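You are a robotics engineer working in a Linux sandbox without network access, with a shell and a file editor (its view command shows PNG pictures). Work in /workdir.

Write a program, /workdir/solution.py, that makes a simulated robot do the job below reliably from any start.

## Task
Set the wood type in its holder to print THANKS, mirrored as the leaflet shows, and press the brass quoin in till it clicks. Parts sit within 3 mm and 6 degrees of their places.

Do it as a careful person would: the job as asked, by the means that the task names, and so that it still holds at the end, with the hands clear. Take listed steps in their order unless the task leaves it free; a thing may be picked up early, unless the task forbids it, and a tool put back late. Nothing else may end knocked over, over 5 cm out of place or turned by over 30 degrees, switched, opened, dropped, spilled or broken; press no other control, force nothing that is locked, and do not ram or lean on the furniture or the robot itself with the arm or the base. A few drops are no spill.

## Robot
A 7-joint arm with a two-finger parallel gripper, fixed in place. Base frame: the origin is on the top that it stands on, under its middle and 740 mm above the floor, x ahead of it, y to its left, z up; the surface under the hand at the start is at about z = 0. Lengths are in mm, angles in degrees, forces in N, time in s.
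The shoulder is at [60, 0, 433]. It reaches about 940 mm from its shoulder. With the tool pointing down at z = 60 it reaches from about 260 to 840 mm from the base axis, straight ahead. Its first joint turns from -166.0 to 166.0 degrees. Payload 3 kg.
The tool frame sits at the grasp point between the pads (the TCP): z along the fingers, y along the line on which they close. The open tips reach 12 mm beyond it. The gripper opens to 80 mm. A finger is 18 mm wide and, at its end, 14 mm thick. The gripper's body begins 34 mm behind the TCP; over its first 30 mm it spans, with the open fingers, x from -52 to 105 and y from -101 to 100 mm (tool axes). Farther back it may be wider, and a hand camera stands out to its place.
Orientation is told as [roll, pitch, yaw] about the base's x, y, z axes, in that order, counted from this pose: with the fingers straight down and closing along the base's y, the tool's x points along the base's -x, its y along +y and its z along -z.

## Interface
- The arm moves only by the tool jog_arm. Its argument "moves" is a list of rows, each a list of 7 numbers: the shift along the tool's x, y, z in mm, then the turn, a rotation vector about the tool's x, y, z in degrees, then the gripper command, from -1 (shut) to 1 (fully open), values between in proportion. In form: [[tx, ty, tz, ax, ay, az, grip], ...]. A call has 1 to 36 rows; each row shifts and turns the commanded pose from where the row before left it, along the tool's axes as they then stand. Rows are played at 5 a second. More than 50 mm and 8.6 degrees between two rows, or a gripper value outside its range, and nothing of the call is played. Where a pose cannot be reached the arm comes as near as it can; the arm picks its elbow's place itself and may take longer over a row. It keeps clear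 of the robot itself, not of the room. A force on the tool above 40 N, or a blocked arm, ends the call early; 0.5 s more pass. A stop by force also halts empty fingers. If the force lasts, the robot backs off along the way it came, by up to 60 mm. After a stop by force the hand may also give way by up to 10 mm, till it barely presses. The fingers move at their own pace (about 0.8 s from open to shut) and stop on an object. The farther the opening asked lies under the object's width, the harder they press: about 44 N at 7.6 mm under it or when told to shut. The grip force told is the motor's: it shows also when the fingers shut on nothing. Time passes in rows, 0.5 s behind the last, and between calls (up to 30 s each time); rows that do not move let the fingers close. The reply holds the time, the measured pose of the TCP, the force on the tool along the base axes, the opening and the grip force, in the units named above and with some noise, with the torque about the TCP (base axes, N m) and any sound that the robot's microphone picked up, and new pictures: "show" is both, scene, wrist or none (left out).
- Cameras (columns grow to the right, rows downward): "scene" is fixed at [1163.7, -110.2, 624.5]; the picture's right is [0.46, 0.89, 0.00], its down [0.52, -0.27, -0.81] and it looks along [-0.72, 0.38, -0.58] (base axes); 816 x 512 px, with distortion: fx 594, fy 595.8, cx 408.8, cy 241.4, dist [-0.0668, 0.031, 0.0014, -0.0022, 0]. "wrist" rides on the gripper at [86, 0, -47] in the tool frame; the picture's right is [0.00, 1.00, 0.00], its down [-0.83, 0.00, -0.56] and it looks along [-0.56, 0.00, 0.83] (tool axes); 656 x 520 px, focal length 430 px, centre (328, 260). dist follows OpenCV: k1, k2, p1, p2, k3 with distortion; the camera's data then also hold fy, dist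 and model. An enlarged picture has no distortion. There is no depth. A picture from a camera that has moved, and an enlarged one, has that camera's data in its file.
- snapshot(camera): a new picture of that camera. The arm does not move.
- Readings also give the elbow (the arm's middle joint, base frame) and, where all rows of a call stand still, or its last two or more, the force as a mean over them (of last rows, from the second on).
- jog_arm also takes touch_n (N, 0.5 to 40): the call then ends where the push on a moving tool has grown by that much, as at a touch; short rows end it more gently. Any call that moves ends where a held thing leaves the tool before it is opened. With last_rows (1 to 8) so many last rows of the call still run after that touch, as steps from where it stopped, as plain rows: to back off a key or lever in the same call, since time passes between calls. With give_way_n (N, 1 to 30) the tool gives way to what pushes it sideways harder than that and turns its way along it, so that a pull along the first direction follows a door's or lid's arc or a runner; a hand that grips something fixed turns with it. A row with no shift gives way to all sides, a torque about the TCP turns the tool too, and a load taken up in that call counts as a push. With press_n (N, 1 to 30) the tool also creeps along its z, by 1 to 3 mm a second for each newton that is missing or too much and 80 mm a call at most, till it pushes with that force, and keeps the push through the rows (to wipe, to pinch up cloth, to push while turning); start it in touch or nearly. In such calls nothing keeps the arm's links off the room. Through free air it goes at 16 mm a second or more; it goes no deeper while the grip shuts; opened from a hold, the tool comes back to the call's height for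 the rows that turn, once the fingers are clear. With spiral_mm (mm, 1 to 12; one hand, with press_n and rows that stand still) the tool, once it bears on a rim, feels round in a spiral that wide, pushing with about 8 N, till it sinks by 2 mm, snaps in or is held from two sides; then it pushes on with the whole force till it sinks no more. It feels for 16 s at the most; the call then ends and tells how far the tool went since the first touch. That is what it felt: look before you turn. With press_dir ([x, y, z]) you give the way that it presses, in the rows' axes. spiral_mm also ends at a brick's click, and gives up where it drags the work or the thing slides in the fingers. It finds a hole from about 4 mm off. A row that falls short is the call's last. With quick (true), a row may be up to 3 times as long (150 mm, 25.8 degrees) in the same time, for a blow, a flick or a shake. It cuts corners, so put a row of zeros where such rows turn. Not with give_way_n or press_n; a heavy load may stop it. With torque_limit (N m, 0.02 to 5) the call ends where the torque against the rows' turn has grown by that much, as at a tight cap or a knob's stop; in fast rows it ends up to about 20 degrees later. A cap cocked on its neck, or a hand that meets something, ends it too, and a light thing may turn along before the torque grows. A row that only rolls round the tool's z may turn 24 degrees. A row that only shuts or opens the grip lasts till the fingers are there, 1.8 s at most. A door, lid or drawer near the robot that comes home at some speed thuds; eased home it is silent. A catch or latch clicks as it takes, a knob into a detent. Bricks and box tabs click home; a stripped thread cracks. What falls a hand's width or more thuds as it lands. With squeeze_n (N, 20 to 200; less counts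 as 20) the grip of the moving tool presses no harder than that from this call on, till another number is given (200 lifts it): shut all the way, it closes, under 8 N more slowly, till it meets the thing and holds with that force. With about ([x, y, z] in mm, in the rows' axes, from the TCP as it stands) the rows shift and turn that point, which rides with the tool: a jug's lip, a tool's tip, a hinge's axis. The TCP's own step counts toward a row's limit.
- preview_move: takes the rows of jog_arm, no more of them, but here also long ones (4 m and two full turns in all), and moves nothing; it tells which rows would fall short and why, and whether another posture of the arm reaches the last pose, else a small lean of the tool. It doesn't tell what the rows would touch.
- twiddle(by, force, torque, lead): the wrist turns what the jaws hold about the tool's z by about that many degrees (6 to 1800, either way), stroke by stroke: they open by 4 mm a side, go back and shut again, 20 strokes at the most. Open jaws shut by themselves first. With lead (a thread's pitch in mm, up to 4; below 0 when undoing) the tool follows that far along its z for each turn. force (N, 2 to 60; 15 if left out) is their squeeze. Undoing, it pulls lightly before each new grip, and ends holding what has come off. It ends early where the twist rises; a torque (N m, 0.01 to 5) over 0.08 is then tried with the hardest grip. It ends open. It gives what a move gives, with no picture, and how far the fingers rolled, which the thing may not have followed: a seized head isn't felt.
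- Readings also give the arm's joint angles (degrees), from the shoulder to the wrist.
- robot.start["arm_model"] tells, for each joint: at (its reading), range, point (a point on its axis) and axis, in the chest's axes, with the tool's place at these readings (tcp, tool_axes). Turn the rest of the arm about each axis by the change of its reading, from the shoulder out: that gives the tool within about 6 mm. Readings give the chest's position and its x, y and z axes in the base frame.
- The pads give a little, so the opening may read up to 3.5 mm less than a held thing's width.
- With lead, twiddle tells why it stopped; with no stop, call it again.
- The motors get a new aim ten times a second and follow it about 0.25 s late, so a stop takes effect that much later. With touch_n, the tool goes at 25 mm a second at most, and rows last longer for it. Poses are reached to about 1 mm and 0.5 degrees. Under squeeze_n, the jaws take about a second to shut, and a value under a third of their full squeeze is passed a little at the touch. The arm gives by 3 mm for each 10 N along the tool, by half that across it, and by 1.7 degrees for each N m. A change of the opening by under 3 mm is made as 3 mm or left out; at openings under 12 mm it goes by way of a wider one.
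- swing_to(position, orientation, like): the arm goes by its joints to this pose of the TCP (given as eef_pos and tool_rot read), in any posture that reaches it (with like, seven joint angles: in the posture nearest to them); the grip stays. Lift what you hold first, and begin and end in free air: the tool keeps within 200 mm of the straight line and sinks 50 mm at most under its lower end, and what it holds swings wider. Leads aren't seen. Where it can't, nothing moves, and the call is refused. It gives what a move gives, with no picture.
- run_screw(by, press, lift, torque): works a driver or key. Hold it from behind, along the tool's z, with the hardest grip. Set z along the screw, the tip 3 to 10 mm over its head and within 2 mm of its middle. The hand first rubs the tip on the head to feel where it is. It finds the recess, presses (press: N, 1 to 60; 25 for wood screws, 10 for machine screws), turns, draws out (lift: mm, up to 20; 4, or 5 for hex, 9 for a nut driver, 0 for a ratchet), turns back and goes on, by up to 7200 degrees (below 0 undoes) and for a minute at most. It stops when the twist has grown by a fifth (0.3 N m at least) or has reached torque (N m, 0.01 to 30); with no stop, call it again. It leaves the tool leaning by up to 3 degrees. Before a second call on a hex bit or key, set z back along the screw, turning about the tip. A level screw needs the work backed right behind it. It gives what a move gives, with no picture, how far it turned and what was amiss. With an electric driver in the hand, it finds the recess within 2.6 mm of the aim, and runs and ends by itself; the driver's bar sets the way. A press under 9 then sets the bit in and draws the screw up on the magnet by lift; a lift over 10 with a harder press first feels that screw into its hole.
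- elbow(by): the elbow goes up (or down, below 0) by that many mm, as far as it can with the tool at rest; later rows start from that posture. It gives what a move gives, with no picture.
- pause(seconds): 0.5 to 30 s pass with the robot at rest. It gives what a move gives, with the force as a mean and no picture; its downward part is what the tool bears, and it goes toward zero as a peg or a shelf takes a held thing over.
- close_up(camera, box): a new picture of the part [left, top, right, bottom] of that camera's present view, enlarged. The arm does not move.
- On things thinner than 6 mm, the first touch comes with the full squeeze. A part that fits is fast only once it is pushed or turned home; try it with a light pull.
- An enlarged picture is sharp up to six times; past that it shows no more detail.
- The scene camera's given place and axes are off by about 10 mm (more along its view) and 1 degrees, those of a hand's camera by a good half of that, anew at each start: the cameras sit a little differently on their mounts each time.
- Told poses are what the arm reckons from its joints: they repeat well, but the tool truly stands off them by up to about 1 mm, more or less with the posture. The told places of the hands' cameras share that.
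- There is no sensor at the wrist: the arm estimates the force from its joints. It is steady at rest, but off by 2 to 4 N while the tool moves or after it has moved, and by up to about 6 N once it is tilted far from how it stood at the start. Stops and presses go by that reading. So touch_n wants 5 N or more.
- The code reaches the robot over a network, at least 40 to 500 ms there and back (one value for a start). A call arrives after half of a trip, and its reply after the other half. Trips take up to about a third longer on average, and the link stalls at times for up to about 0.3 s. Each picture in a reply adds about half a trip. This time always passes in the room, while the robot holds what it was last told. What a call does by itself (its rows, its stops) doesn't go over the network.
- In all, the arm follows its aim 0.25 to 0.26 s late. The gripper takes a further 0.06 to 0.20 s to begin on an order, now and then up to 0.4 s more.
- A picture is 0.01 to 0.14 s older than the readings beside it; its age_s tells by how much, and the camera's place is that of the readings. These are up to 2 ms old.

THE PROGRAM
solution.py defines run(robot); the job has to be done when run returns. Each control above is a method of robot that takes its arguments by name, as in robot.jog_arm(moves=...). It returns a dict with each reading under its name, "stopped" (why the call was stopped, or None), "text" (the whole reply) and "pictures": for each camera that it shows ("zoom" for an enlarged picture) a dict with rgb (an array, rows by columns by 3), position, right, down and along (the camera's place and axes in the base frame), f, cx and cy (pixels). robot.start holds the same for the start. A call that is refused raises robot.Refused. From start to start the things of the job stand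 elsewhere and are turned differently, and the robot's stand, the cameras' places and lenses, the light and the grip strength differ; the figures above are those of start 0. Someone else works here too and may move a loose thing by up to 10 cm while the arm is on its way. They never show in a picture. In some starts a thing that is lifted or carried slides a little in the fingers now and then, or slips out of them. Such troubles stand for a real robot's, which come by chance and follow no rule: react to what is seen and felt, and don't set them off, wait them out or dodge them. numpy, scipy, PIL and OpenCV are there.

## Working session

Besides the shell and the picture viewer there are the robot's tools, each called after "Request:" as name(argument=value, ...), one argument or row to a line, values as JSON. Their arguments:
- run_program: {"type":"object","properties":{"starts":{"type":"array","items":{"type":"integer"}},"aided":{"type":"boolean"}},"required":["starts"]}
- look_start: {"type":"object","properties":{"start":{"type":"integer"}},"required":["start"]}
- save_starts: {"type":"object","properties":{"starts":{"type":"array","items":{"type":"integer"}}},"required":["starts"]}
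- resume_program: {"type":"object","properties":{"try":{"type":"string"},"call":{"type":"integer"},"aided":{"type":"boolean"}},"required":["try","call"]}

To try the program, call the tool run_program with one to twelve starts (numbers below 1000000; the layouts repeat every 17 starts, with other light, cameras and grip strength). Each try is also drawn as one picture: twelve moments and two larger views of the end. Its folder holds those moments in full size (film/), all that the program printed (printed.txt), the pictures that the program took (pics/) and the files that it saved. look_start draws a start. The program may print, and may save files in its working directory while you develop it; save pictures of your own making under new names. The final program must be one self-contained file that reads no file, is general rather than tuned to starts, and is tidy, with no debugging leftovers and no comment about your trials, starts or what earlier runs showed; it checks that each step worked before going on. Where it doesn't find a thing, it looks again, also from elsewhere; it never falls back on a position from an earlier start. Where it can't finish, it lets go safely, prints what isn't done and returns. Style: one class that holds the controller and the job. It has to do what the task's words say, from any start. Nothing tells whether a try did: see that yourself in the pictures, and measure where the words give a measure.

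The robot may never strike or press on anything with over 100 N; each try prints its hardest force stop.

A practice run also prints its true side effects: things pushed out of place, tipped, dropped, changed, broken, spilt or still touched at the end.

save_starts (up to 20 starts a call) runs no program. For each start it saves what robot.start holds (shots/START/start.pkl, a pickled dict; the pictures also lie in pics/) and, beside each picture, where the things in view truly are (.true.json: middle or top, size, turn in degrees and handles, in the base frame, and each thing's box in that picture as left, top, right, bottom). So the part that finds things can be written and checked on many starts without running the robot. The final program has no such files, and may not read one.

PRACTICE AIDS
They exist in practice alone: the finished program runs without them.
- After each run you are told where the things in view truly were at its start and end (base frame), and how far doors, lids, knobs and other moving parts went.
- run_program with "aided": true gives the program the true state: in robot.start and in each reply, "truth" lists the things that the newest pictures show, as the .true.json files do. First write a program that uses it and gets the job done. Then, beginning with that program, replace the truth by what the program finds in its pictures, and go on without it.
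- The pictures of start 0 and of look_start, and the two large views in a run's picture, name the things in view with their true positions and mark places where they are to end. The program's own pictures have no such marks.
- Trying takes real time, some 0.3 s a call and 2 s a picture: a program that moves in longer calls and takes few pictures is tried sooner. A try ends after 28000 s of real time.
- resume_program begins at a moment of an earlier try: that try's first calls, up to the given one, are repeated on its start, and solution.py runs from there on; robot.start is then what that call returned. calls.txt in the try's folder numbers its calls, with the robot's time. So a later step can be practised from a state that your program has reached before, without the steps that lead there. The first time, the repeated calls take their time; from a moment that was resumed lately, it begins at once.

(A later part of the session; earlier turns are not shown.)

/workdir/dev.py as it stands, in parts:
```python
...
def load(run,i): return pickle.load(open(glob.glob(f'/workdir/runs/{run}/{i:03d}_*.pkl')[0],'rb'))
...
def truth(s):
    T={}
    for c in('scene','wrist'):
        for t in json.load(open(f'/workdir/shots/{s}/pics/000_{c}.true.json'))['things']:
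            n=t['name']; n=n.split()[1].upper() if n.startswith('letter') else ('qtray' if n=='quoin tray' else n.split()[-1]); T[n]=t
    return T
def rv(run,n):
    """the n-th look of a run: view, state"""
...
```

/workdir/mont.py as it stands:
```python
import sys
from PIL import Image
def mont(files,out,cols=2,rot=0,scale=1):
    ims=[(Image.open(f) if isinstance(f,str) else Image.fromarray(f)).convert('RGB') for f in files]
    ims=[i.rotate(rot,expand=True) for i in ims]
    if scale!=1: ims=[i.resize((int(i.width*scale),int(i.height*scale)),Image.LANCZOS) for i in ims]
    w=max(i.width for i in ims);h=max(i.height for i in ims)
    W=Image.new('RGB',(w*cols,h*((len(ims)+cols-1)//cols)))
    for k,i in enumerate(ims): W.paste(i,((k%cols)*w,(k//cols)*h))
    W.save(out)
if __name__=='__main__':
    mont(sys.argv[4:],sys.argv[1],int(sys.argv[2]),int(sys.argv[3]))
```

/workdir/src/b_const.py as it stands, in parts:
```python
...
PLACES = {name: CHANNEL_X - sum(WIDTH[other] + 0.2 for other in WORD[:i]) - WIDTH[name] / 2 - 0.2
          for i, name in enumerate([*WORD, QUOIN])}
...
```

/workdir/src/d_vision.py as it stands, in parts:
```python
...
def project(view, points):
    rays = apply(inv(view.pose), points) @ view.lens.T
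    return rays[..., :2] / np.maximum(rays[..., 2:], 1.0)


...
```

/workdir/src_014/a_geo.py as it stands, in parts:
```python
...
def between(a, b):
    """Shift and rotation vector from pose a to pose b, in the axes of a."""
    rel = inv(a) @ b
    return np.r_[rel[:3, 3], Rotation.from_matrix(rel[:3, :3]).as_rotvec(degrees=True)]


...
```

```bash
cd /workdir; tail -c +28700 src/g_job.py; cat dev.py mkres.py lg.sh
```

```text
           self.move(aim(max(gap, 1.0), 13), 5, touch_n=8)
            dbg("  off", offset()) #DBG
            if (abs(offset()[[1, 5]]) < (0.5, 0.4)).all():
                break
        for force, depth in ((7, 5.5 if name == QUOIN else 3.0 + rest), (14, 6.5)):
            self.move(aim(gap, -3), 3, touch_n=force)
            dbg("  depth", rest, offset()) #DBG
            if offset()[2] < min(depth, 6.5):
                break
        else:
            raise RuntimeError(f"the {name} has not gone into the channel")
        for _ in range(2):
            if gap and offset()[0] < -0.8:
                self.move(aim(-3, offset()[2] + 0.5), 1, touch_n=6)
                dbg("  slid", offset()) #DBG
        self.row[name] = PLACES[name]
        self.let_go()

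    def deliver(self):
        """Set the held part in its place, or put it down if that cannot be done as it is held."""
        puts = self.puts(self.held.name, self.held.pose, 2.0) if self.held.tries > 0 else []
        self.held.tries -= 1
        for put in sorted(puts, key=lambda put: abs(self.stance(put) - self.stance(self.hand))[3]):
            if self.reachable(put):
                return self.insert(put)
        self.set_down()

    def press_quoin(self):
        """Press on the quoin with shut fingers, clear of the last letter, until it clicks."""
        tops = [frame(-3.5, 0, QUOIN_LAYERS[-1][0] + 12, yaw) for yaw in (0, 180)]
        tops.sort(key=lambda top: abs(wrap(heading(inv(self.hand) @ self.holder @ top))))
        self.opening = 0.0
        top = next((top for top in tops if self.fits([self.place(QUOIN) @ top], 0, QUOIN)
                    and self.reachable(self.place(QUOIN) @ top)), None)
        if top is None:
            raise RuntimeError("the fingers cannot get at the quoin")
        self.travel(lifted(self.place(QUOIN) @ top, HOVER))
        if not self.fit_holder(self.look(), (2, 2, 0, 0, 0, 0.6), (2, 2, 0.5, 0.1, 0.1, 0.7)):
            raise RuntimeError("the holder is not where it was")
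        top = self.place(QUOIN) @ top
        self.move(lifted(top, 25))
        if not self.move(lifted(top, -5), 3, touch_n=6) or self.hand[2, 3] > top[2, 3] + 7:
            del self.row[QUOIN]
            raise RuntimeError("the quoin is not in its place")
        dbg("  top", between(top, self.hand)) #DBG
        for force in (20, 26, 32):
            self.move(lifted(self.hand, -14), 1, touch_n=force)
            dbg("  pressed", force, between(top, self.hand)) #DBG
            if self.clicked:
                break
        self.move(lifted(self.hand, HOVER), 10)
        if not self.clicked:
            del self.row[QUOIN]
            raise RuntimeError("the quoin has not clicked")

    def undone(self):
        return [name for name in PLACES if name not in self.row]

    def step(self):
        """Check the holder and do the next thing; tells whether all is done."""
        if not self.surveyed:
            self.survey()
        if self.held:
            self.deliver()
        self.inspect()
        if self.clicked:
            if self.undone():
                raise RuntimeError("the line is locked, but not every letter can be made out")
            return True
        if not self.undone():
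            self.press_quoin()
            return False
        name = self.undone()[0]
        if name not in self.loose:
            self.find_part(name)
        self.take(name)
        self.deliver()
        return False

    def back_off(self):
        """Get the hand up and away from the things."""
        with contextlib.suppress(RuntimeError, self.robot.Refused):
            if self.hand[2, 3] < 75:
                self.move(frame(z=85 - self.hand[2, 3]) @ self.hand)

    def give_up(self):
        """Put down what is held, get the hand clear and tell what is not done."""
        if self.held:
            with contextlib.suppress(RuntimeError, self.robot.Refused):
                self.set_down()
        if self.held:
            with contextlib.suppress(RuntimeError, self.robot.Refused):
                self.move(lifted(self.hand, 15 - self.hand[2, 3]), 5, touch_n=6)
                self.let_go()
        self.back_off()
        missing = [f"the {name} is not set" for name in self.undone()]
        print("Not done:", ", ".join(missing + ["the quoin has not clicked"] * (not self.clicked)))

    def run(self):
        most_set = idle_steps = 0
        while idle_steps < 14:
            try:
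                if self.step():
                    print("THANKS is set and the quoin has clicked.")
                    return
            except (RuntimeError, self.robot.Refused) as trouble:
                print(f"Setback: {trouble}.")
                dbg("SETBACK", trouble) #DBG
                self.back_off()
            idle_steps = 0 if len(self.row) > most_set else idle_steps + 1
            most_set = max(most_set, len(self.row))
        self.give_up()


def run(robot):
    TypeSetter(robot).run()
import functools, collections, contextlib, re, itertools, pickle, glob, json
import numpy as np, cv2
from numpy.linalg import inv, norm
from scipy.spatial.transform import Rotation
from scipy.optimize import least_squares
from mont import mont
exec(open('/workdir/src/a_geo.py').read())
def load(run,i): return pickle.load(open(glob.glob(f'/workdir/runs/{run}/{i:03d}_*.pkl')[0],'rb'))
from types import SimpleNamespace
np.set_printoptions(suppress=True,linewidth=200)
for _f in sorted(glob.glob('/workdir/src/[b-f]_*.py')): exec(open(_f).read())
def overlay(view,shape,pose,k=1,im=None,col=(255,0,0)):
    if im is None: im=cv2.resize(np.clip(view.rgb-12,0,255).astype(np.uint8),None,fx=k,fy=k,interpolation=cv2.INTER_CUBIC)
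    s=probe(view,shape,pose,1)
    if s is not None:
        for u in s.pixels: cv2.circle(im,tuple((((u+.5)*k-.5)*16).astype(int)),10,col,-1,cv2.LINE_AA,4)
    return im
def truth(s):
    T={}
    for c in('scene','wrist'):
        for t in json.load(open(f'/workdir/shots/{s}/pics/000_{c}.true.json'))['things']:
            n=t['name']; n=n.split()[1].upper() if n.startswith('letter') else ('qtray' if n=='quoin tray' else n.split()[-1]); T[n]=t
    return T
def rv(run,n):
    """the n-th look of a run: view, state"""
    d=f'/workdir/runs/{run}'; st=pickle.load(open(f'{d}/v{n:03d}.pkl','rb'))
    for f in sorted(glob.glob(f'{d}/pics/*_wrist.json')):
        j=json.load(open(f))
        if norm(np.array(j['position'])-st['told'][:3,3])<0.01: break
    else: raise KeyError(n)
    j['rgb']=cv2.imread(f[:-5]+'.png')[...,::-1]; j.setdefault('f',429.5)
    v=make_view(j,st['mount']); st['hand']=v.told@inv(CAMERA)
    return covered(v,[(st['hand'],b) for b in finger_boxes(st['width'])],6),SimpleNamespace(**st)
def dbg(*a): print(*[(np.round(v[:3,3],1) if getattr(v,'shape',0)==(4,4) else round(v,2) if isinstance(v,float) else v) for v in a])
import sys,pickle,numpy as np
run,n=sys.argv[1],int(sys.argv[2]); st=pickle.load(open(f'runs/{run}/v{n:03d}.pkl','rb'))
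def lit(v):
    if isinstance(v,np.ndarray): return f'np.array({v.tolist()})'
    if isinstance(v,dict): return '{'+','.join(f'{k!r}:{lit(x)}' for k,x in v.items())+'}'
    if isinstance(v,list): return '['+','.join(map(lit,v))+']'
    return repr(v.item()) if isinstance(v,np.generic) else repr(v)
code=sys.argv[3] if len(sys.argv)>3 else 's.run()'
if code.endswith('.py'): code=open(code).read()
open('res.py','w').write(f'''
def run(robot):
    s=TypeSetter(robot); s.mount={lit(st['mount'])}; s.holder={lit(st['holder'])}; s.leaflet={lit(st['leaflet'])}; s.loose={lit(st['loose'])}; s.row={lit(st['row'])}
    s.opening=robot.start['grip_width']; s.surveyed=True; s.bare={lit(st['bare'])}; s.trail={lit(st['trail'])}
    held={lit(st['held'])}
    if held: s.held=SimpleNamespace(**held); s.opening=held['span']-9
'''+''.join('    '+l+'\n' for l in code.splitlines()))
#!/bin/bash
# lg.sh run [pattern]
grep -v '^      \.' runs/$1/log.txt | grep -E "${2:-.}" | cut -c1-${3:-170}
```

```bash
cd /workdir; ls runs | tail -20; ./lg.sh runs/019_start103 'holder fit|row|off|held fit|!|insert|quoin' 170 | head -150
```

```text
009_start2
010_start2
011_start12
011_start14
011_start3
011_start5
012_start3
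013_start3
014_start103
014_start106
014_start108
014_start109
014_start3
014_start5
016_start103
017_start103
018_start3
019_start103
019_start106
019_start109grep: runs/runs/019_start103/log.txt: No such file or directory
```

```bash
cd /workdir; ./lg.sh 019_start103 'holder fit|row|off|held fit|insert|quoin|depth|slid|cal|SETB|plan' 150 | head -230
```

```text
20s p1 cal 0.73 0.18 [0.1 1.8 -11.1 -0.5 0.0 -0.0] <515.0 -175.5 0.0 y-101.2>
25s p2 cal 0.83 1.13 [-0.5 -8.6 -16.5 0.2 0.1 0.1] <498.1 -168.9 0.0 y-101.3>
30s p3 cal 0.75 1.52 [3.0 0.3 -16.5 0.1 0.0 0.1] <508.3 -169.3 0.0 y-101.3>
35s p4 cal 0.92 1.67 [3.1 1.3 -16.8 0.3 0.0 0.1] <508.5 -169.4 0.0 y-101.2>
41s p5 cal 0.91 1.72 [3.3 0.5 -17.0 0.2 0.0 0.1] <508.5 -168.8 0.0 y-101.3>
46s p6   part quoin 0.91 0.90 <681.7 -406.1 5.8 y-32.6> 0.02
64s p8   part quoin 0.93 0.95 <679.4 -408.2 5.8 y-32.5> 0.05
70s p9   holder fit 0.83 615 [2.6 0.4 -0.4 -0.0 0.0 -0.1]
70s p9 plan T 0 0.00 2 [0.0 0.0 22.5 180.0 0.0] pick [330.7 -74.5 28.6 167.3] put [493.3 -243.9 34.1 78.7]
92s p11   held fit 0.81 0.81 105 [3.0 0.1 2.6 0.0 -1.4 0.0] [3.0 0.1 2.6 0.0 -1.4 0.0]
92s p11   holder fit 0.92 323 [-0.0 -0.2 -0.2 0.0 -0.0 0.0]
96s p11   off [-4.2 -0.2 13.2 0.0 0.2 0.1]
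97s p11    ! stopped in row 5: touch  F [0.2, 0.8, 1.9] w 41.30
97s p11   depth 2 [-3.4 0.1 3.8 0.0 0.2 0.1]
100s p11   slid [2.1 0.2 3.7 0.0 0.2 0.1]
107s p12   holder fit 0.83 609 [0.3 0.5 -0.1 -0.0 0.0 -0.0]
107s p12   row T 1.00 [-0.1 -0.1 -0.2 -0.6 0.6 0.2]
107s p12 plan H 0 0.00 2 [0.0 0.0 22.5 360.0 0.0] pick [622.7 -407.4 28.6 149.3] put [498.8 -218.6 34.4 78.7]
125s p13 SETBACK the H is not in the fingers any more
130s p14   holder fit 0.86 620 [-0.2 0.1 0.2 -0.0 0.0 -0.0]
130s p14   row T 0.99 [-0.1 -0.0 -0.2 -0.2 0.3 0.2]
135s p15   part quoin 0.95 0.93 <679.3 -407.2 6.9 y-33.0> 0.03
152s p17   part quoin 0.95 0.96 <678.9 -408.1 7.0 y-32.8> 0.10
152s p17 plan H 0 22.50 1 [0.0 0.0 28.4 180.0 -15.0] pick [638.4 -433.9 33.6 146.2] put [638.4 -433.9 33.6 146.2]
196s p19   holder fit 0.86 620 [-0.2 0.2 0.0 -0.0 0.0 -0.0]
196s p19   row T 1.00 [-0.2 -0.0 -0.1 -0.2 0.3 0.2]
200s p20 plan H 0 0.00 2 [0.0 0.0 22.5 180.0 0.0] pick [638.2 -218.3 23.1 -29.4] put [499.2 -218.3 34.5 -101.3]
225s p22   held fit 0.36 0.81 122 [2.5 0.1 0.3 0.0 -6.5 0.0] [1.9 0.1 3.6 0.0 -0.1 0.0]
225s p22   holder fit 0.80 267 [-0.0 -1.1 -0.5 -0.0 0.0 -0.0]
228s p22   off [-4.1 0.2 13.7 -0.0 -0.1 0.1]
230s p22    ! stopped in row 6: touch  F [-1.0, 0.3, 1.5] w 41.30
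230s p22   depth 4 [-2.7 0.6 3.4 -0.0 -0.1 0.1]
232s p22    ! stopped in row 7: touch  F [0.8, 2.1, 0.1] w 41.30
232s p22   slid [-2.0 -0.0 3.5 -0.0 -0.1 0.1]
234s p22    ! stopped in row 5: touch  F [0.6, 2.8, 0.4] w 41.30
234s p22   slid [-2.0 0.2 3.8 -0.0 0.1 -0.0]
241s p23   holder fit 0.90 675 [-0.0 0.7 -0.0 0.0 0.0 -0.0]
241s p23   row T 1.00 [0.0 -0.0 0.0 -0.3 0.2 -0.0]
241s p23   row H 0.99 [-0.0 -0.0 -0.9 0.1 0.6 -0.0]
241s p23 plan A 0 0.00 2 [0.0 0.0 22.5 360.0 0.0] pick [358.6 5.8 28.9 -23.9] put [504.4 -190.0 34.5 -101.3]
261s p25   held fit 0.22 0.61 116 [-1.7 -0.1 -0.1 0.0 1.0 -0.0] [-1.5 -0.1 3.7 -0.0 0.4 0.0]
261s p25   holder fit 0.79 271 [-0.0 -0.2 -0.3 -0.0 0.0 0.0]
264s p25   off [-3.1 0.5 12.5 0.4 -0.1 0.1]
265s p25   off [-3.3 -0.5 13.8 -0.2 0.2 0.1]
267s p25    ! stopped in row 6: touch  F [-0.8, 0.0, 2.7] w 41.30
267s p25   depth 4 [-3.1 0.1 3.3 -0.1 -0.2 0.1]
268s p25    ! stopped in row 6: touch  F [0.6, 2.8, 2.1] w 41.30
268s p25   slid [-1.8 0.1 3.3 -0.1 -0.2 0.1]
270s p25    ! stopped in row 6: touch  F [0.7, 3.8, 0.6] w 41.30
270s p25   slid [-1.7 0.3 3.5 -0.2 0.1 0.2]
278s p26   holder fit 0.83 721 [-0.2 -0.0 0.4 -0.0 0.1 -0.0]
278s p26   row T 1.00 [-0.2 -0.0 -0.2 -0.3 0.3 0.0]
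278s p26   row H 0.83 [-0.1 -0.0 -0.1 0.1 0.6 -0.0]
278s p26   row A 0.98 [0.1 0.1 0.8 -0.2 0.1 -0.1]
278s p26 plan N 0 15.00 2 [0.0 0.0 24.4 360.0 15.0] pick [289.0 31.2 30.2 -14.0] put [509.9 -161.1 36.8 -101.3]
297s p28   held fit 0.28 0.84 126 [-0.9 -0.0 2.6 0.0 0.8 -0.0] [-1.0 -0.0 4.3 0.0 0.7 -0.0]
297s p28   holder fit 0.85 389 [-0.2 0.4 -0.5 -0.0 -0.0 0.1]
300s p28   off [-3.3 0.1 13.5 0.1 -0.0 0.2]
302s p28    ! stopped in row 5: touch  F [0.5, 0.3, 2.2] w 41.30
302s p28   depth 4 [-4.1 0.1 3.6 0.1 -0.0 0.2]
304s p28    ! stopped in row 8: touch  F [0.2, 2.0, 1.1] w 41.30
304s p28   slid [-0.6 0.0 3.6 0.1 0.1 0.1]
311s p29   holder fit 0.83 795 [0.3 -0.1 0.5 0.0 0.1 -0.1]
311s p29   row T 1.00 [-0.2 -0.0 -0.5 -0.0 0.3 0.1]
311s p29   row H 0.83 [-0.0 -0.1 -0.7 0.2 0.3 0.0]
311s p29   row A 0.92 [0.0 0.0 0.9 0.0 0.2 -0.0]
311s p29   row N 0.97 [0.2 -0.3 -1.8 0.4 0.5 -0.2]
311s p29 plan K 0 0.00 2 [0.0 0.0 22.5 360.0 0.0] pick [676.9 -337.1 28.3 -37.7] put [515.6 -134.4 35.0 -101.3]
331s p30 SETBACK the K is not in the fingers any more
334s p31   holder fit 0.88 796 [0.0 0.1 0.2 0.0 0.1 -0.1]
334s p31   row T 0.98 [-0.3 -0.0 -0.1 -0.1 0.2 0.0]
334s p31   row H 0.97 [-0.0 -0.1 -0.9 0.3 0.4 -0.1]
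334s p31   row A 1.00 [0.1 -0.0 1.4 -0.1 -0.2 -0.0]
334s p31   row N 0.99 [0.2 -0.2 -1.1 0.5 0.6 -0.1]
356s p34 plan K 0 26.30 1 [5.1 -0.0 27.0 -180.0 -8.0] pick [566.3 -248.3 27.2 -40.8] put [566.3 -248.3 27.2 -40.8]
387s p35    ! stopped in row 8: touch  F [-0.7, -1.5, 1.3] w 41.40
394s p36   holder fit 0.87 795 [0.1 -0.5 0.3 0.0 0.1 -0.1]
394s p36   row T 0.97 [-0.3 -0.0 -0.2 -0.3 0.2 -0.1]
394s p36   row H 0.98 [-0.1 -0.1 -0.9 0.2 0.5 -0.0]
394s p36   row A 0.99 [0.2 -0.1 0.5 -0.0 0.0 -0.1]
394s p36   row N 0.97 [0.5 -0.2 -1.1 0.3 0.0 -0.1]
398s p37 plan K 0 0.00 2 [0.0 0.0 22.5 360.0 0.0] pick [601.2 -233.7 26.5 -62.1] put [515.1 -134.5 34.8 -101.3]
415s p39   held fit 0.38 0.57 99 [-3.2 -0.2 1.4 0.0 5.1 0.0] [-2.3 -0.1 2.6 -0.0 0.7 0.0]
415s p39   holder fit 0.85 329 [-0.5 0.4 -0.5 -0.0 -0.1 0.0]
418s p39   off [-3.7 -0.2 13.5 0.1 0.0 -0.0]
420s p39    ! stopped in row 6: touch  F [0.9, 0.4, 2.1] w 41.30
420s p39   depth 2 [-3.6 0.3 3.2 -0.0 0.0 -0.0]
422s p39    ! stopped in row 8: touch  F [1.5, 2.6, 0.3] w 41.30
422s p39   slid [-1.0 0.3 3.5 0.1 0.1 -0.0]
424s p39    ! stopped in row 5: touch  F [0.8, 3.2, 0.1] w 41.30
424s p39   slid [-0.7 0.3 4.0 0.2 0.3 0.1]
431s p40   holder fit 0.88 850 [0.3 -0.2 0.4 -0.0 0.0 -0.0]
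431s p40   row T 1.00 [-0.5 -0.0 0.7 -0.3 0.3 0.0]
431s p40   row H 1.00 [-0.0 0.0 -1.6 0.3 0.6 -0.1]
431s p40   row A 0.97 [0.1 0.1 0.9 -0.3 0.1 -0.1]
431s p40   row N 0.95 [0.1 -0.1 -1.5 0.2 1.0 -0.1]
431s p40   row K 0.99 [0.2 -0.1 -1.6 0.1 0.2 -0.1]
431s p40 plan S 0 8.00 2 [0.0 0.0 23.6 360.0 8.0] pick [703.6 -458.4 30.1 144.2] put [520.3 -109.2 36.0 78.7]
456s p42   held fit 0.70 0.71 118 [-2.2 -0.1 3.6 -0.0 0.5 0.0] [-2.1 -0.1 3.6 -0.0 0.5 0.0]
456s p42   holder fit 0.87 469 [0.3 1.0 -0.5 0.0 0.1 0.1]
459s p42   off [-4.4 0.2 12.6 0.2 0.2 0.2]
461s p42    ! stopped in row 5: touch  F [-0.9, 0.3, 1.4] w 41.30
461s p42   depth 4 [-4.9 0.3 3.6 0.2 0.2 0.2]
463s p42   slid [3.1 0.4 3.5 -0.1 -0.4 -0.3]
470s p43   holder fit 0.86 876 [3.5 0.0 -0.5 -0.0 -0.0 -0.0]
470s p43   row T 0.99 [-0.6 -0.1 0.1 -0.3 0.5 -0.0]
470s p43   row H 0.98 [-0.4 0.1 -0.1 0.2 0.4 -0.1]
470s p43   row A 0.99 [-0.4 0.2 1.7 -0.4 0.3 -0.1]
470s p43   row N 0.92 [-0.0 0.1 -0.5 0.1 0.5 -0.3]
470s p43   row K 0.98 [0.0 0.1 -0.4 -0.2 0.4 -0.0]
470s p43   row S 0.97 [0.1 0.0 0.4 0.1 0.7 -0.1]
470s p43 plan quoin 0 14.30 2 [-3.5 0.0 22.5 180.0 0.0] pick [676.0 -406.2 29.5 147.2] put [525.2 -87.2 34.0 78.7]
487s p44 STRESS drop quoin tray [686.4 -415.5 76.5 161.6 36.6 8.2]
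489s p44 SETBACK the quoin is not in the fingers any more
493s p45   holder fit 0.83 885 [1.9 0.7 -0.4 -0.0 0.0 -0.0]
493s p45   row T 0.99 [-0.7 -0.0 0.3 -0.1 0.2 0.0]
493s p45   row H 0.99 [-0.7 -0.0 -0.2 0.0 0.5 -0.1]
493s p45   row A 0.97 [-0.5 0.1 1.3 -0.3 0.3 -0.1]
493s p45   row N 0.95 [-0.5 0.1 -1.3 0.2 0.8 -0.2]
493s p45   row K 0.99 [-0.2 0.0 -0.4 -0.2 0.6 -0.1]
493s p45   row S 1.00 [-0.0 0.0 0.2 0.1 0.7 -0.0]
498s p46   part quoin 0.94 0.76 <680.3 -418.6 11.2 y151.6> 2.56
513s p48   part quoin 0.86 0.73 <682.4 -420.2 6.1 y151.7> 0.02
513s p48 plan quoin 0 44.30 1 [-4.6 0.0 20.4 360.0 -20.0] pick [679.0 -418.4 27.7 -28.2] put [679.0 -418.4 27.7 -28.2]
533s p49 set down quoin [546.4 -335.7 24.9 -0.0 49.0 0.0] 2.96
541s p49    ! stopped in row 8: touch  F [-1.5, 0.6, -0.5] w 41.40
548s p50   holder fit 0.86 887 [3.3 -0.1 -0.4 -0.0 0.1 -0.0]
548s p50   row T 0.98 [-0.9 -0.0 -0.1 -0.2 0.2 0.0]
548s p50   row H 0.98 [-0.9 -0.0 -0.0 0.1 0.4 -0.1]
548s p50   row A 1.00 [-0.8 0.2 2.0 -0.3 0.2 -0.1]
548s p50   row N 0.97 [-0.6 0.1 -0.9 0.1 0.8 -0.2]
548s p50   row K 0.99 [-0.3 0.0 0.1 -0.1 0.6 -0.2]
548s p50   row S 1.00 [-0.1 -0.0 0.5 -0.0 0.6 -0.1]
553s p51   part quoin 0.87 0.82 <541.1 -335.7 5.8 y0.6> 0.01
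566s p53   part quoin 0.92 0.98 <541.4 -335.7 1.1 y0.6> 0.10
566s p53 plan quoin 0 14.30 2 [-3.5 0.0 22.5 180.0 0.0] pick [546.4 -335.6 24.8 0.4] put [524.7 -87.4 34.1 78.7]
594s p55   held fit 0.89 0.90 64 [3.2 -0.2 4.0 0.0 -0.3 0.0] [3.2 0.3 4.0 0.0 -0.2 0.0]
594s p55   holder fit 0.72 434 [-0.4 1.1 0.2 -0.0 0.0 0.0]
597s p55   off [-0.8 -0.6 13.1 -0.2 0.0 0.1]
598s p55   off [-1.1 0.3 13.0 0.3 0.2 0.0]
600s p55    ! stopped in row 3: touch  F [0.0, -1.7, 0.8] w 41.30
600s p55   depth 4 [0.5 -0.1 10.4 0.2 -0.1 0.1]
601s p55    ! stopped in row 3: touch  F [-0.4, -3.6, 2.3] w 41.30
601s p55   depth 4 [0.7 0.7 9.1 0.2 -0.2 0.1]
601s p55 SETBACK the quoin has not gone into the channel
602s p55 set down quoin [609.2 -185.2 20.3 90.0 -2.0 0.0] 1.35
609s p55    ! stopped in row 7: touch  F [0.2, 0.7, 1.8] w 41.30
616s p56   holder fit 0.85 876 [2.9 -0.0 -0.1 -0.0 0.1 -0.0]
616s p56   row T 0.98 [-1.1 -0.0 0.2 -0.2 0.2 0.0]
616s p56   row H 0.99 [-1.0 0.0 -0.3 0.1 0.4 -0.1]
616s p56   row A 1.00 [-0.8 0.2 1.5 -0.4 0.1 -0.2]
616s p56   row N 0.94 [-0.8 0.1 -1.2 0.1 0.9 -0.1]
616s p56   row K 0.99 [-0.4 0.1 -0.2 -0.3 0.4 -0.1]
616s p56   row S 1.00 [-0.4 0.0 0.1 -0.0 0.6 -0.1]
620s p57   part quoin 0.94 0.72 <608.5 -188.1 8.2 y90.0> 0.03
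635s p59   part quoin 0.91 1.00 <609.3 -187.4 1.1 y-89.8> 0.11
635s p59 plan quoin 0 26.30 1 [-0.0 -9.2 23.6 -270.0 -8.0] pick [600.0 -186.9 26.5 0.0] put [600.0 -186.9 26.5 0.0]
656s p60 set down quoin [600.7 -240.8 39.8 -90.0 64.0 0.0] 3.58
673s p61   holder fit 0.84 876 [1.9 -0.1 -0.3 -0.0 0.1 -0.0]
673s p61   row T 0.99 [-1.2 -0.1 0.0 -0.2 0.3 -0.0]
673s p61   row H 0.97 [-1.1 0.0 -0.2 0.2 0.4 -0.1]
673s p61   row A 1.00 [-0.9 0.2 1.3 -0.2 -0.1 -0.1]
673s p61   row N 0.93 [-0.9 0.0 -1.0 0.2 0.8 -0.2]
673s p61   row K 0.96 [-0.4 -0.0 0.1 -0.2 0.1 -0.1]
673s p61   row S 0.97 [-0.4 0.0 0.5 0.2 0.6 0.0]
677s p62   part quoin 0.65 0.27 <599.4 -249.1 6.1 y-175.5> 0.02
690s p64   part quoin 0.90 0.24 <600.6 -244.6 7.2 y-176.8> 0.00
690s p64 plan quoin 0 30.00 1 [0.0 0.0 43.9 180.0 -20.0] pick [600.2 -237.8 44.2 92.8] put [600.2 -237.8 44.2 92.8]
711s p65 set down quoin [596.1 -301.1 25.7 30.0 49.0 0.0] 0.00
720s p65    ! stopped in row 8: touch  F [-1.0, 1.3, 0.1] w 15.70
728s p66   holder fit 0.86 885 [3.0 0.6 -0.0 -0.0 0.1 -0.0]
728s p66   row T 0.97 [-1.2 0.0 -0.4 -0.2 0.1 0.0]
728s p66   row H 0.99 [-1.2 0.0 -0.6 0.1 0.5 -0.1]
728s p66   row A 1.00 [-1.2 0.2 2.0 -0.3 0.3 -0.1]
728s p66   row N 0.97 [-0.9 0.1 -0.9 0.1 0.8 -0.2]
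728s p66   row K 0.99 [-0.5 0.1 -0.3 -0.2 0.4 -0.1]
728s p66   row S 1.00 [-0.5 0.1 0.1 0.1 0.6 -0.0]
732s p67   part quoin 0.92 0.82 <580.4 -310.9 1.0 y119.2> 5.49
744s p69   part quoin 0.97 0.88 <577.9 -310.9 2.3 y119.8> 0.07
744s p69 plan quoin 0 14.30 2 [-3.5 0.0 22.5 180.0 0.0] pick [576.3 -307.6 25.4 120.0] put [524.8 -87.5 34.5 78.7]
765s p71   held fit 0.86 0.86 65 [4.1 -0.3 3.5 0.0 0.0 0.0] [4.1 0.3 3.5 0.0 0.1 0.0]
765s p71   holder fit 0.74 431 [-0.3 1.1 -0.1 -0.0 0.0 0.0]
768s p71   off [-1.2 0.1 14.2 -0.1 0.2 -0.1]
770s p71    ! stopped in row 4: touch  F [0.0, -2.1, 1.2] w 41.30
770s p71   depth 4 [0.6 -0.1 9.2 -0.1 0.1 -0.1]
771s p71    ! stopped in row 4: touch  F [-2.5, -2.8, 2.3] w 41.30
771s p71   depth 4 [2.1 -0.1 6.1 0.1 -0.6 0.1]
779s p72   holder fit 0.86 805 [5.4 0.5 -0.3 -0.0 0.0 -0.0]
779s p72   row T 1.00 [-1.5 0.0 0.2 -0.3 0.3 0.1]
779s p72   row H 0.99 [-1.4 -0.0 0.0 0.0 0.5 -0.0]
779s p72   row A 1.00 [-1.2 0.1 1.1 -0.4 0.3 -0.0]
779s p72   row N 0.83 [-1.1 0.1 -0.2 0.1 0.8 -0.2]
779s p72   row K 0.99 [-0.7 0.1 -0.1 -0.2 0.5 -0.2]
779s p72   row S 1.00 [-0.7 0.1 -0.0 0.1 0.5 0.0]
785s p73   holder fit 0.80 372 [-0.4 0.3 0.1 -0.0 0.0 0.0]
789s p73    ! stopped in row 11: touch  F [-0.6, 0.4, 1.1] w 0.00
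792s p73    ! stopped in row 9: touch {'heard': 'snap'} F [-0.3, -0.4, 1.3] w 0.00
796s p74   holder fit 0.91 805 [5.7 0.1 -0.4 -0.1 0.0 -0.0]
796s p74   row T 0.99 [-1.7 -0.0 -0.0 -0.3 0.2 0.0]
796s p74   row H 1.00 [-1.6 0.1 -0.4 0.1 0.7 -0.2]
796s p74   row A 0.99 [-1.4 0.1 1.9 -0.4 0.1 -0.1]
796s p74   row N 0.97 [-1.4 0.1 -1.4 0.2 1.0 -0.2]
796s p74   row K 0.99 [-0.8 0.0 0.1 -0.2 0.2 -0.2]
796s p74   row S 1.00 [-0.9 0.1 0.0 0.0 0.5 -0.0]
```

```bash
cd /workdir; ls runs/019_start103 | head -20; cat > tt.py <<'E'
from dev import *
import sys
T=truth(103); 
for k,t in T.items(): print(k,{a:b for a,b in t.items() if a not in('box','name')})
h=T['holder']
for n in range(5,75):
    st=pickle.load(open(f'runs/019_start103/v{n:03d}.pkl','rb'))
    if n==5: continue
    if n==6: H0=st['holder']
    print(n,between(H0,st['holder']).round(2),{k:round(v-PLACES[k],1) for k,v in st['row'].items()})
E
python3 tt.py | cut -c1-200
```

```text
calls.txt
film
film.png
log.txt
o009.jpg
o010.jpg
o011.jpg
o012.jpg
o013.jpg
o014.jpg
o017.jpg
o018.jpg
o019.jpg
o021.jpg
o022.jpg
o023.jpg
o024.jpg
o025.jpg
o026.jpg
o027.jpg
holder {'centre': [509.0, -169.0, 11.0], 'size': [211.0, 84.0, 21.0], 'yaw': -102.0, 'tilt': 0, 'foot_top_z': [0.0, 21.0]}
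T {'centre': [331.0, -75.0, 18.0], 'size': [25.0, 42.0, 23.0], 'yaw': -13.0, 'tilt': 0, 'foot_top_z': [6.0, 29.0]}
H {'centre': [623.0, -407.0, 18.0], 'size': [27.0, 42.0, 23.0], 'yaw': -31.0, 'tilt': 0, 'foot_top_z': [6.0, 29.0]}
A {'centre': [360.0, 5.0, 18.0], 'size': [30.0, 42.0, 23.0], 'yaw': -24.0, 'tilt': 0, 'foot_top_z': [6.0, 29.0]}
N {'centre': [290.0, 31.0, 18.0], 'size': [28.0, 42.0, 23.0], 'yaw': -14.0, 'tilt': 0, 'foot_top_z': [6.0, 29.0]}
K {'centre': [676.0, -337.0, 18.0], 'size': [26.0, 42.0, 23.0], 'yaw': -38.0, 'tilt': 0, 'foot_top_z': [6.0, 29.0]}
S {'centre': [703.0, -459.0, 18.0], 'size': [24.0, 42.0, 23.0], 'yaw': -36.0, 'tilt': 0, 'foot_top_z': [6.0, 29.0]}
quoin {'centre': [680.0, -408.0, 17.0], 'size': [16.0, 42.0, 21.0], 'yaw': -33.0, 'tilt': 0, 'foot_top_z': [6.0, 27.0]}
leaflet {'centre': [698.0, -15.0, 133.0], 'size': [420.0, 193.0, 265.0], 'yaw': -40.0, 'tilt': 0, 'foot_top_z': [0.0, 265.0]}
tray {'centre': [312.0, -23.0, 8.0], 'size': [180.0, 200.0, 16.0], 'yaw': -18.0, 'tilt': 0, 'foot_top_z': [0.0, 16.0]}
E {'centre': [262.0, -49.0, 18.0], 'size': [23.0, 42.0, 23.0], 'yaw': -21.0, 'tilt': 0, 'foot_top_z': [6.0, 29.0]}
6 [-0.  0.  0.  0.  0.  0.] {}
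7 [-0.  0.  0.  0.  0.  0.] {}
8 [-0.  0.  0.  0.  0.  0.] {}
9 [-0.  0.  0.  0.  0.  0.] {}
10 [ 0.15 -0.13 -0.41  0.    0.   -0.04] {}
11 [ 0.15 -0.13 -0.41  0.    0.   -0.04] {}
12 [ 0.12 -0.3  -0.56  0.    0.   -0.01] {'T': 0.0}
13 [ 0.45  0.22 -0.1   0.    0.    0.  ] {'T': np.float64(-0.1)}
14 [ 0.45  0.22 -0.1   0.    0.    0.  ] {'T': np.float64(-0.1)}
15 [ 0.26  0.35  0.22  0.    0.   -0.01] {'T': np.float64(-0.1)}
16 [ 0.26  0.35  0.22  0.    0.   -0.01] {'T': np.float64(-0.1)}
17 [ 0.26  0.35  0.22  0.    0.   -0.01] {'T': np.float64(-0.1)}
18 [ 0.26  0.35  0.22  0.    0.   -0.01] {'T': np.float64(-0.1)}
19 [ 0.26  0.35  0.22  0.    0.   -0.01] {'T': np.float64(-0.1)}
20 [ 0.06  0.59  0.03  0.    0.   -0.  ] {'T': np.float64(-0.2)}
21 [ 0.06  0.59  0.03  0.    0.   -0.  ] {'T': np.float64(-0.2)}
22 [ 0.06  0.59  0.03  0.    0.   -0.  ] {'T': np.float64(-0.2)}
23 [ 0.06 -0.53 -0.5   0.    0.   -0.01] {'T': np.float64(-0.2), 'H': 0.0}
24 [ 0.04  0.12 -0.03  0.    0.    0.  ] {'T': np.float64(0.0), 'H': np.float64(-0.0)}
25 [ 0.04  0.12 -0.03  0.    0.    0.  ] {'T': np.float64(0.0), 'H': np.float64(-0.0)}
26 [ 0.04 -0.1  -0.35  0.    0.    0.01] {'T': np.float64(0.0), 'H': np.float64(-0.0), 'A': 0.0}
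27 [-0.21 -0.1   0.37  0.    0.   -0.03] {'T': np.float64(-0.2), 'H': np.float64(-0.1), 'A': np.float64(0.1)}
28 [-0.21 -0.1   0.37  0.    0.   -0.03] {'T': np.float64(-0.2), 'H': np.float64(-0.1), 'A': np.float64(0.1)}
29 [-0.37  0.26 -0.16  0.    0.    0.03] {'T': np.float64(-0.2), 'H': np.float64(-0.1), 'A': np.float64(0.1), 'N': 0.0}
30 [-0.08  0.18  0.46  0.    0.   -0.07] {'T': np.float64(-0.2), 'H': np.float64(-0.0), 'A': np.float64(0.0), 'N': np.float64(0.2)}
31 [-0.08  0.18  0.46  0.    0.   -0.07] {'T': np.float64(-0.2), 'H': np.float64(-0.0), 'A': np.float64(0.0), 'N': np.float64(0.2)}
32 [-0.04  0.26  0.2   0.    0.   -0.05] {'T': np.float64(-0.3), 'H': np.float64(-0.0), 'A': np.float64(0.1), 'N': np.float64(0.2)}
33 [-0.04  0.26  0.2   0.    0.   -0.05] {'T': np.float64(-0.3), 'H': np.float64(-0.0), 'A': np.float64(0.1), 'N': np.float64(0.2)}
34 [-0.04  0.26  0.2   0.    0.   -0.05] {'T': np.float64(-0.3), 'H': np.float64(-0.0), 'A': np.float64(0.1), 'N': np.float64(0.2)}
35 [-0.04  0.26  0.2   0.    0.   -0.05] {'T': np.float64(-0.3), 'H': np.float64(-0.0), 'A': np.float64(0.1), 'N': np.float64(0.2)}
36 [-0.04  0.26  0.2   0.    0.   -0.05] {'T': np.float64(-0.3), 'H': np.float64(-0.0), 'A': np.float64(0.1), 'N': np.float64(0.2)}
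37 [ 0.08 -0.28  0.35  0.    0.   -0.05] {'T': np.float64(-0.3), 'H': np.float64(-0.1), 'A': np.float64(0.2), 'N': np.float64(0.5)}
38 [ 0.08 -0.28  0.35  0.    0.   -0.05] {'T': np.float64(-0.3), 'H': np.float64(-0.1), 'A': np.float64(0.2), 'N': np.float64(0.5)}
39 [ 0.08 -0.28  0.35  0.    0.   -0.05] {'T': np.float64(-0.3), 'H': np.float64(-0.1), 'A': np.float64(0.2), 'N': np.float64(0.5)}
40 [-0.44  0.11 -0.11  0.    0.    0.  ] {'T': np.float64(-0.3), 'H': np.float64(-0.1), 'A': np.float64(0.2), 'N': np.float64(0.5), 'K': 0.0}
41 [-0.11 -0.1   0.4   0.    0.   -0.03] {'T': np.float64(-0.5), 'H': np.float64(-0.0), 'A': np.float64(0.1), 'N': np.float64(0.1), 'K': np.float64(0.2)}
42 [-0.11 -0.1   0.4   0.    0.   -0.03] {'T': np.float64(-0.5), 'H': np.float64(-0.0), 'A': np.float64(0.1), 'N': np.float64(0.1), 'K': np.float64(0.2)}
43 [ 0.24  0.88 -0.09  0.    0.    0.04] {'T': np.float64(-0.5), 'H': np.float64(-0.0), 'A': np.float64(0.1), 'N': np.float64(0.1), 'K': np.float64(0.2), 'S': 0.0}
44 [ 1.31  0.42 -0.48  0.    0.   -0.01] {'T': np.float64(-0.6), 'H': np.float64(-0.4), 'A': np.float64(-0.4), 'N': np.float64(-0.0), 'K': np.float64(0.0), 'S': np.float64(0.1)}
45 [ 1.31  0.42 -0.48  0.    0.   -0.01] {'T': np.float64(-0.6), 'H': np.float64(-0.4), 'A': np.float64(-0.4), 'N': np.float64(-0.0), 'K': np.float64(0.0), 'S': np.float64(0.1)}
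46 [ 0.74  0.58 -0.39  0.    0.    0.01] {'T': np.float64(-0.7), 'H': np.float64(-0.7), 'A': np.float64(-0.5), 'N': np.float64(-0.5), 'K': np.float64(-0.2), 'S': np.float64(-0.0)}
47 [ 0.74  0.58 -0.39  0.    0.    0.01] {'T': np.float64(-0.7), 'H': np.float64(-0.7), 'A': np.float64(-0.5), 'N': np.float64(-0.5), 'K': np.float64(-0.2), 'S': np.float64(-0.0)}
48 [ 0.74  0.58 -0.39  0.    0.    0.01] {'T': np.float64(-0.7), 'H': np.float64(-0.7), 'A': np.float64(-0.5), 'N': np.float64(-0.5), 'K': np.float64(-0.2), 'S': np.float64(-0.0)}
49 [ 0.74  0.58 -0.39  0.    0.    0.01] {'T': np.float64(-0.7), 'H': np.float64(-0.7), 'A': np.float64(-0.5), 'N': np.float64(-0.5), 'K': np.float64(-0.2), 'S': np.float64(-0.0)}
50 [ 0.74  0.58 -0.39  0.    0.    0.01] {'T': np.float64(-0.7), 'H': np.float64(-0.7), 'A': np.float64(-0.5), 'N': np.float64(-0.5), 'K': np.float64(-0.2), 'S': np.float64(-0.0)}
51 [ 1.56  0.01 -0.41  0.    0.   -0.01] {'T': np.float64(-0.9), 'H': np.float64(-0.9), 'A': np.float64(-0.8), 'N': np.float64(-0.6), 'K': np.float64(-0.3), 'S': np.float64(-0.1)}
52 [ 1.56  0.01 -0.41  0.    0.   -0.01] {'T': np.float64(-0.9), 'H': np.float64(-0.9), 'A': np.float64(-0.8), 'N': np.float64(-0.6), 'K': np.float64(-0.3), 'S': np.float64(-0.1)}
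53 [ 1.56  0.01 -0.41  0.    0.   -0.01] {'T': np.float64(-0.9), 'H': np.float64(-0.9), 'A': np.float64(-0.8), 'N': np.float64(-0.6), 'K': np.float64(-0.3), 'S': np.float64(-0.1)}
54 [ 1.56  0.01 -0.41  0.    0.   -0.01] {'T': np.float64(-0.9), 'H': np.float64(-0.9), 'A': np.float64(-0.8), 'N': np.float64(-0.6), 'K': np.float64(-0.3), 'S': np.float64(-0.1)}
55 [ 1.56  0.01 -0.41  0.    0.   -0.01] {'T': np.float64(-0.9), 'H': np.float64(-0.9), 'A': np.float64(-0.8), 'N': np.float64(-0.6), 'K': np.float64(-0.3), 'S': np.float64(-0.1)}
56 [ 1.13  1.07 -0.23  0.    0.    0.01] {'T': np.float64(-0.9), 'H': np.float64(-0.9), 'A': np.float64(-0.8), 'N': np.float64(-0.6), 'K': np.float64(-0.3), 'S': np.float64(-0.1)}
57 [ 1.59  0.56 -0.06  0.    0.    0.  ] {'T': np.float64(-1.1), 'H': np.float64(-1.0), 'A': np.float64(-0.8), 'N': np.float64(-0.8), 'K': np.float64(-0.4), 'S': np.float64(-0.4)}
58 [ 1.59  0.56 -0.06  0.    0.    0.  ] {'T': np.float64(-1.1), 'H': np.float64(-1.0), 'A': np.float64(-0.8), 'N': np.float64(-0.8), 'K': np.float64(-0.4), 'S': np.float64(-0.4)}
59 [ 1.59  0.56 -0.06  0.    0.    0.  ] {'T': np.float64(-1.1), 'H': np.float64(-1.0), 'A': np.float64(-0.8), 'N': np.float64(-0.8), 'K': np.float64(-0.4), 'S': np.float64(-0.4)}
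60 [ 1.59  0.56 -0.06  0.    0.    0.  ] {'T': np.float64(-1.1), 'H': np.float64(-1.0), 'A': np.float64(-0.8), 'N': np.float64(-0.8), 'K': np.float64(-0.4), 'S': np.float64(-0.4)}
61 [ 1.59  0.56 -0.06  0.    0.    0.  ] {'T': np.float64(-1.1), 'H': np.float64(-1.0), 'A': np.float64(-0.8), 'N': np.float64(-0.8), 'K': np.float64(-0.4), 'S': np.float64(-0.4)}
62 [ 1.05 -0.01 -0.34  0.    0.   -0.03] {'T': np.float64(-1.2), 'H': np.float64(-1.1), 'A': np.float64(-0.9), 'N': np.float64(-0.9), 'K': np.float64(-0.4), 'S': np.float64(-0.4)}
63 [ 1.05 -0.01 -0.34  0.    0.   -0.03] {'T': np.float64(-1.2), 'H': np.float64(-1.1), 'A': np.float64(-0.9), 'N': np.float64(-0.9), 'K': np.float64(-0.4), 'S': np.float64(-0.4)}
64 [ 1.05 -0.01 -0.34  0.    0.   -0.03] {'T': np.float64(-1.2), 'H': np.float64(-1.1), 'A': np.float64(-0.9), 'N': np.float64(-0.9), 'K': np.float64(-0.4), 'S': np.float64(-0.4)}
65 [ 1.05 -0.01 -0.34  0.    0.   -0.03] {'T': np.float64(-1.2), 'H': np.float64(-1.1), 'A': np.float64(-0.9), 'N': np.float64(-0.9), 'K': np.float64(-0.4), 'S': np.float64(-0.4)}
66 [ 1.05 -0.01 -0.34  0.    0.   -0.03] {'T': np.float64(-1.2), 'H': np.float64(-1.1), 'A': np.float64(-0.9), 'N': np.float64(-0.9), 'K': np.float64(-0.4), 'S': np.float64(-0.4)}
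67 [ 1.64  0.09 -0.03  0.    0.   -0.02] {'T': np.float64(-1.2), 'H': np.float64(-1.2), 'A': np.float64(-1.2), 'N': np.float64(-0.9), 'K': np.float64(-0.5), 'S': np.float64(-0.5)}
68 [ 1.64  0.09 -0.03  0.    0.   -0.02] {'T': np.float64(-1.2), 'H': np.float64(-1.2), 'A': np.float64(-1.2), 'N': np.float64(-0.9), 'K': np.float64(-0.5), 'S': np.float64(-0.5)}
69 [ 1.64  0.09 -0.03  0.    0.   -0.02] {'T': np.float64(-1.2), 'H': np.float64(-1.2), 'A': np.float64(-1.2), 'N': np.float64(-0.9), 'K': np.float64(-0.5), 'S': np.float64(-0.5)}
70 [ 1.64  0.09 -0.03  0.    0.   -0.02] {'T': np.float64(-1.2), 'H': np.float64(-1.2), 'A': np.float64(-1.2), 'N': np.float64(-0.9), 'K': np.float64(-0.5), 'S': np.float64(-0.5)}
71 [ 1.64  0.09 -0.03  0.    0.   -0.02] {'T': np.float64(-1.2), 'H': np.float64(-1.2), 'A': np.float64(-1.2), 'N': np.float64(-0.9), 'K': np.float64(-0.5), 'S': np.float64(-0.5)}
72 [ 1.37  1.15 -0.15  0.    0.    0.01] {'T': np.float64(-1.2), 'H': np.float64(-1.2), 'A': np.float64(-1.2), 'N': np.float64(-0.9), 'K': np.float64(-0.5), 'S': np.float64(-0.5), 'quoin': 0.0}
73 [ 1.82  0.67 -0.28  0.    0.   -0.02] {'T': np.float64(-1.5), 'H': np.float64(-1.4), 'A': np.float64(-1.2), 'N': np.float64(-1.1), 'K': np.float64(-0.7), 'S': np.float64(-0.7), 'quoin': 0.0}
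74 [ 1.43  1.   -0.15  0.    0.   -0.01] {'T': np.float64(-1.5), 'H': np.float64(-1.4), 'A': np.float64(-1.2), 'N': np.float64(-1.1), 'K': np.float64(-0.7), 'S': np.float64(-0.7), 'quoin': 0.0}
```

```bash
cd /workdir; for r in runs/01[149]_*/; do r=$(basename $r); echo $r; ./lg.sh $r 'held fit|plan quoin' 150 | grep -A1 'plan quoin 0 [0-9.]* 2' | grep 'held fit'; done; cat mont.py; cat > tt.py <<'E'
from dev import *
ims=[]
for n,c in ((47,(680,-419,14)),(48,(680,-419,14)),(63,(600,-244,20)),(64,(600,-244,20)),(58,(609,-187,10)),(59,(609,-187,10))):
    v,st=rv('019_start103',n); u=project(v,np.array(c,float)).astype(int)
    im=np.clip(v.rgb-12,0,255).astype(np.uint8)[u[1]-70:u[1]+70,u[0]-70:u[0]+70]
    ims.append(cv2.resize(im,None,fx=4,fy=4,interpolation=cv2.INTER_CUBIC))
cv2.imwrite('/tmp/a.png',np.vstack([np.hstack(ims[:3]),np.hstack(ims[3:])])[...,::-1])
E
python3 tt.py
```

```text
011_start12
011_start14
011_start3
011_start5
014_start103
014_start106
014_start108
278s p34   held fit 0.80 67 [-2.1 0.0 0.4 0.0 0.1 -0.0]
316s p39   held fit 0.80 65 [-0.8 0.1 0.5 0.0 -0.2 -0.0]
354s p44   held fit 0.72 66 [-1.4 0.0 0.0 -0.0 3.5 0.0]
394s p50   held fit 0.74 67 [-1.1 -0.0 -0.1 0.0 -0.0 -0.0]
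432s p55   held fit 0.72 64 [-2.3 0.0 1.1 -0.0 4.1 0.0]
472s p61   held fit 0.78 67 [-0.8 0.0 -0.5 0.0 0.1 -0.0]
014_start109
014_start3
014_start5
354s p39   held fit 0.72 64 [-1.4 0.4 -0.1 0.0 0.1 -0.0]
019_start103
594s p55   held fit 0.89 0.90 64 [3.2 -0.2 4.0 0.0 -0.3 0.0] [3.2 0.3 4.0 0.0 -0.2 0.0]
765s p71   held fit 0.86 0.86 65 [4.1 -0.3 3.5 0.0 0.0 0.0] [4.1 0.3 3.5 0.0 0.1 0.0]
019_start106
572s p54   held fit 0.73 0.72 63 [1.9 0.0 -0.1 -0.0 -3.3 -0.0] [1.9 0.0 -0.2 -0.0 -3.2 -0.0]
019_start109
import sys
from PIL import Image
def mont(files,out,cols=2,rot=0,scale=1):
    ims=[(Image.open(f) if isinstance(f,str) else Image.fromarray(f)).convert('RGB') for f in files]
    ims=[i.rotate(rot,expand=True) for i in ims]
    if scale!=1: ims=[i.resize((int(i.width*scale),int(i.height*scale)),Image.LANCZOS) for i in ims]
    w=max(i.width for i in ims);h=max(i.height for i in ims)
    W=Image.new('RGB',(w*cols,h*((len(ims)+cols-1)//cols)))
    for k,i in enumerate(ims): W.paste(i,((k%cols)*w,(k//cols)*h))
    W.save(out)
if __name__=='__main__':
    mont(sys.argv[4:],sys.argv[1],int(sys.argv[2]),int(sys.argv[3]))
```

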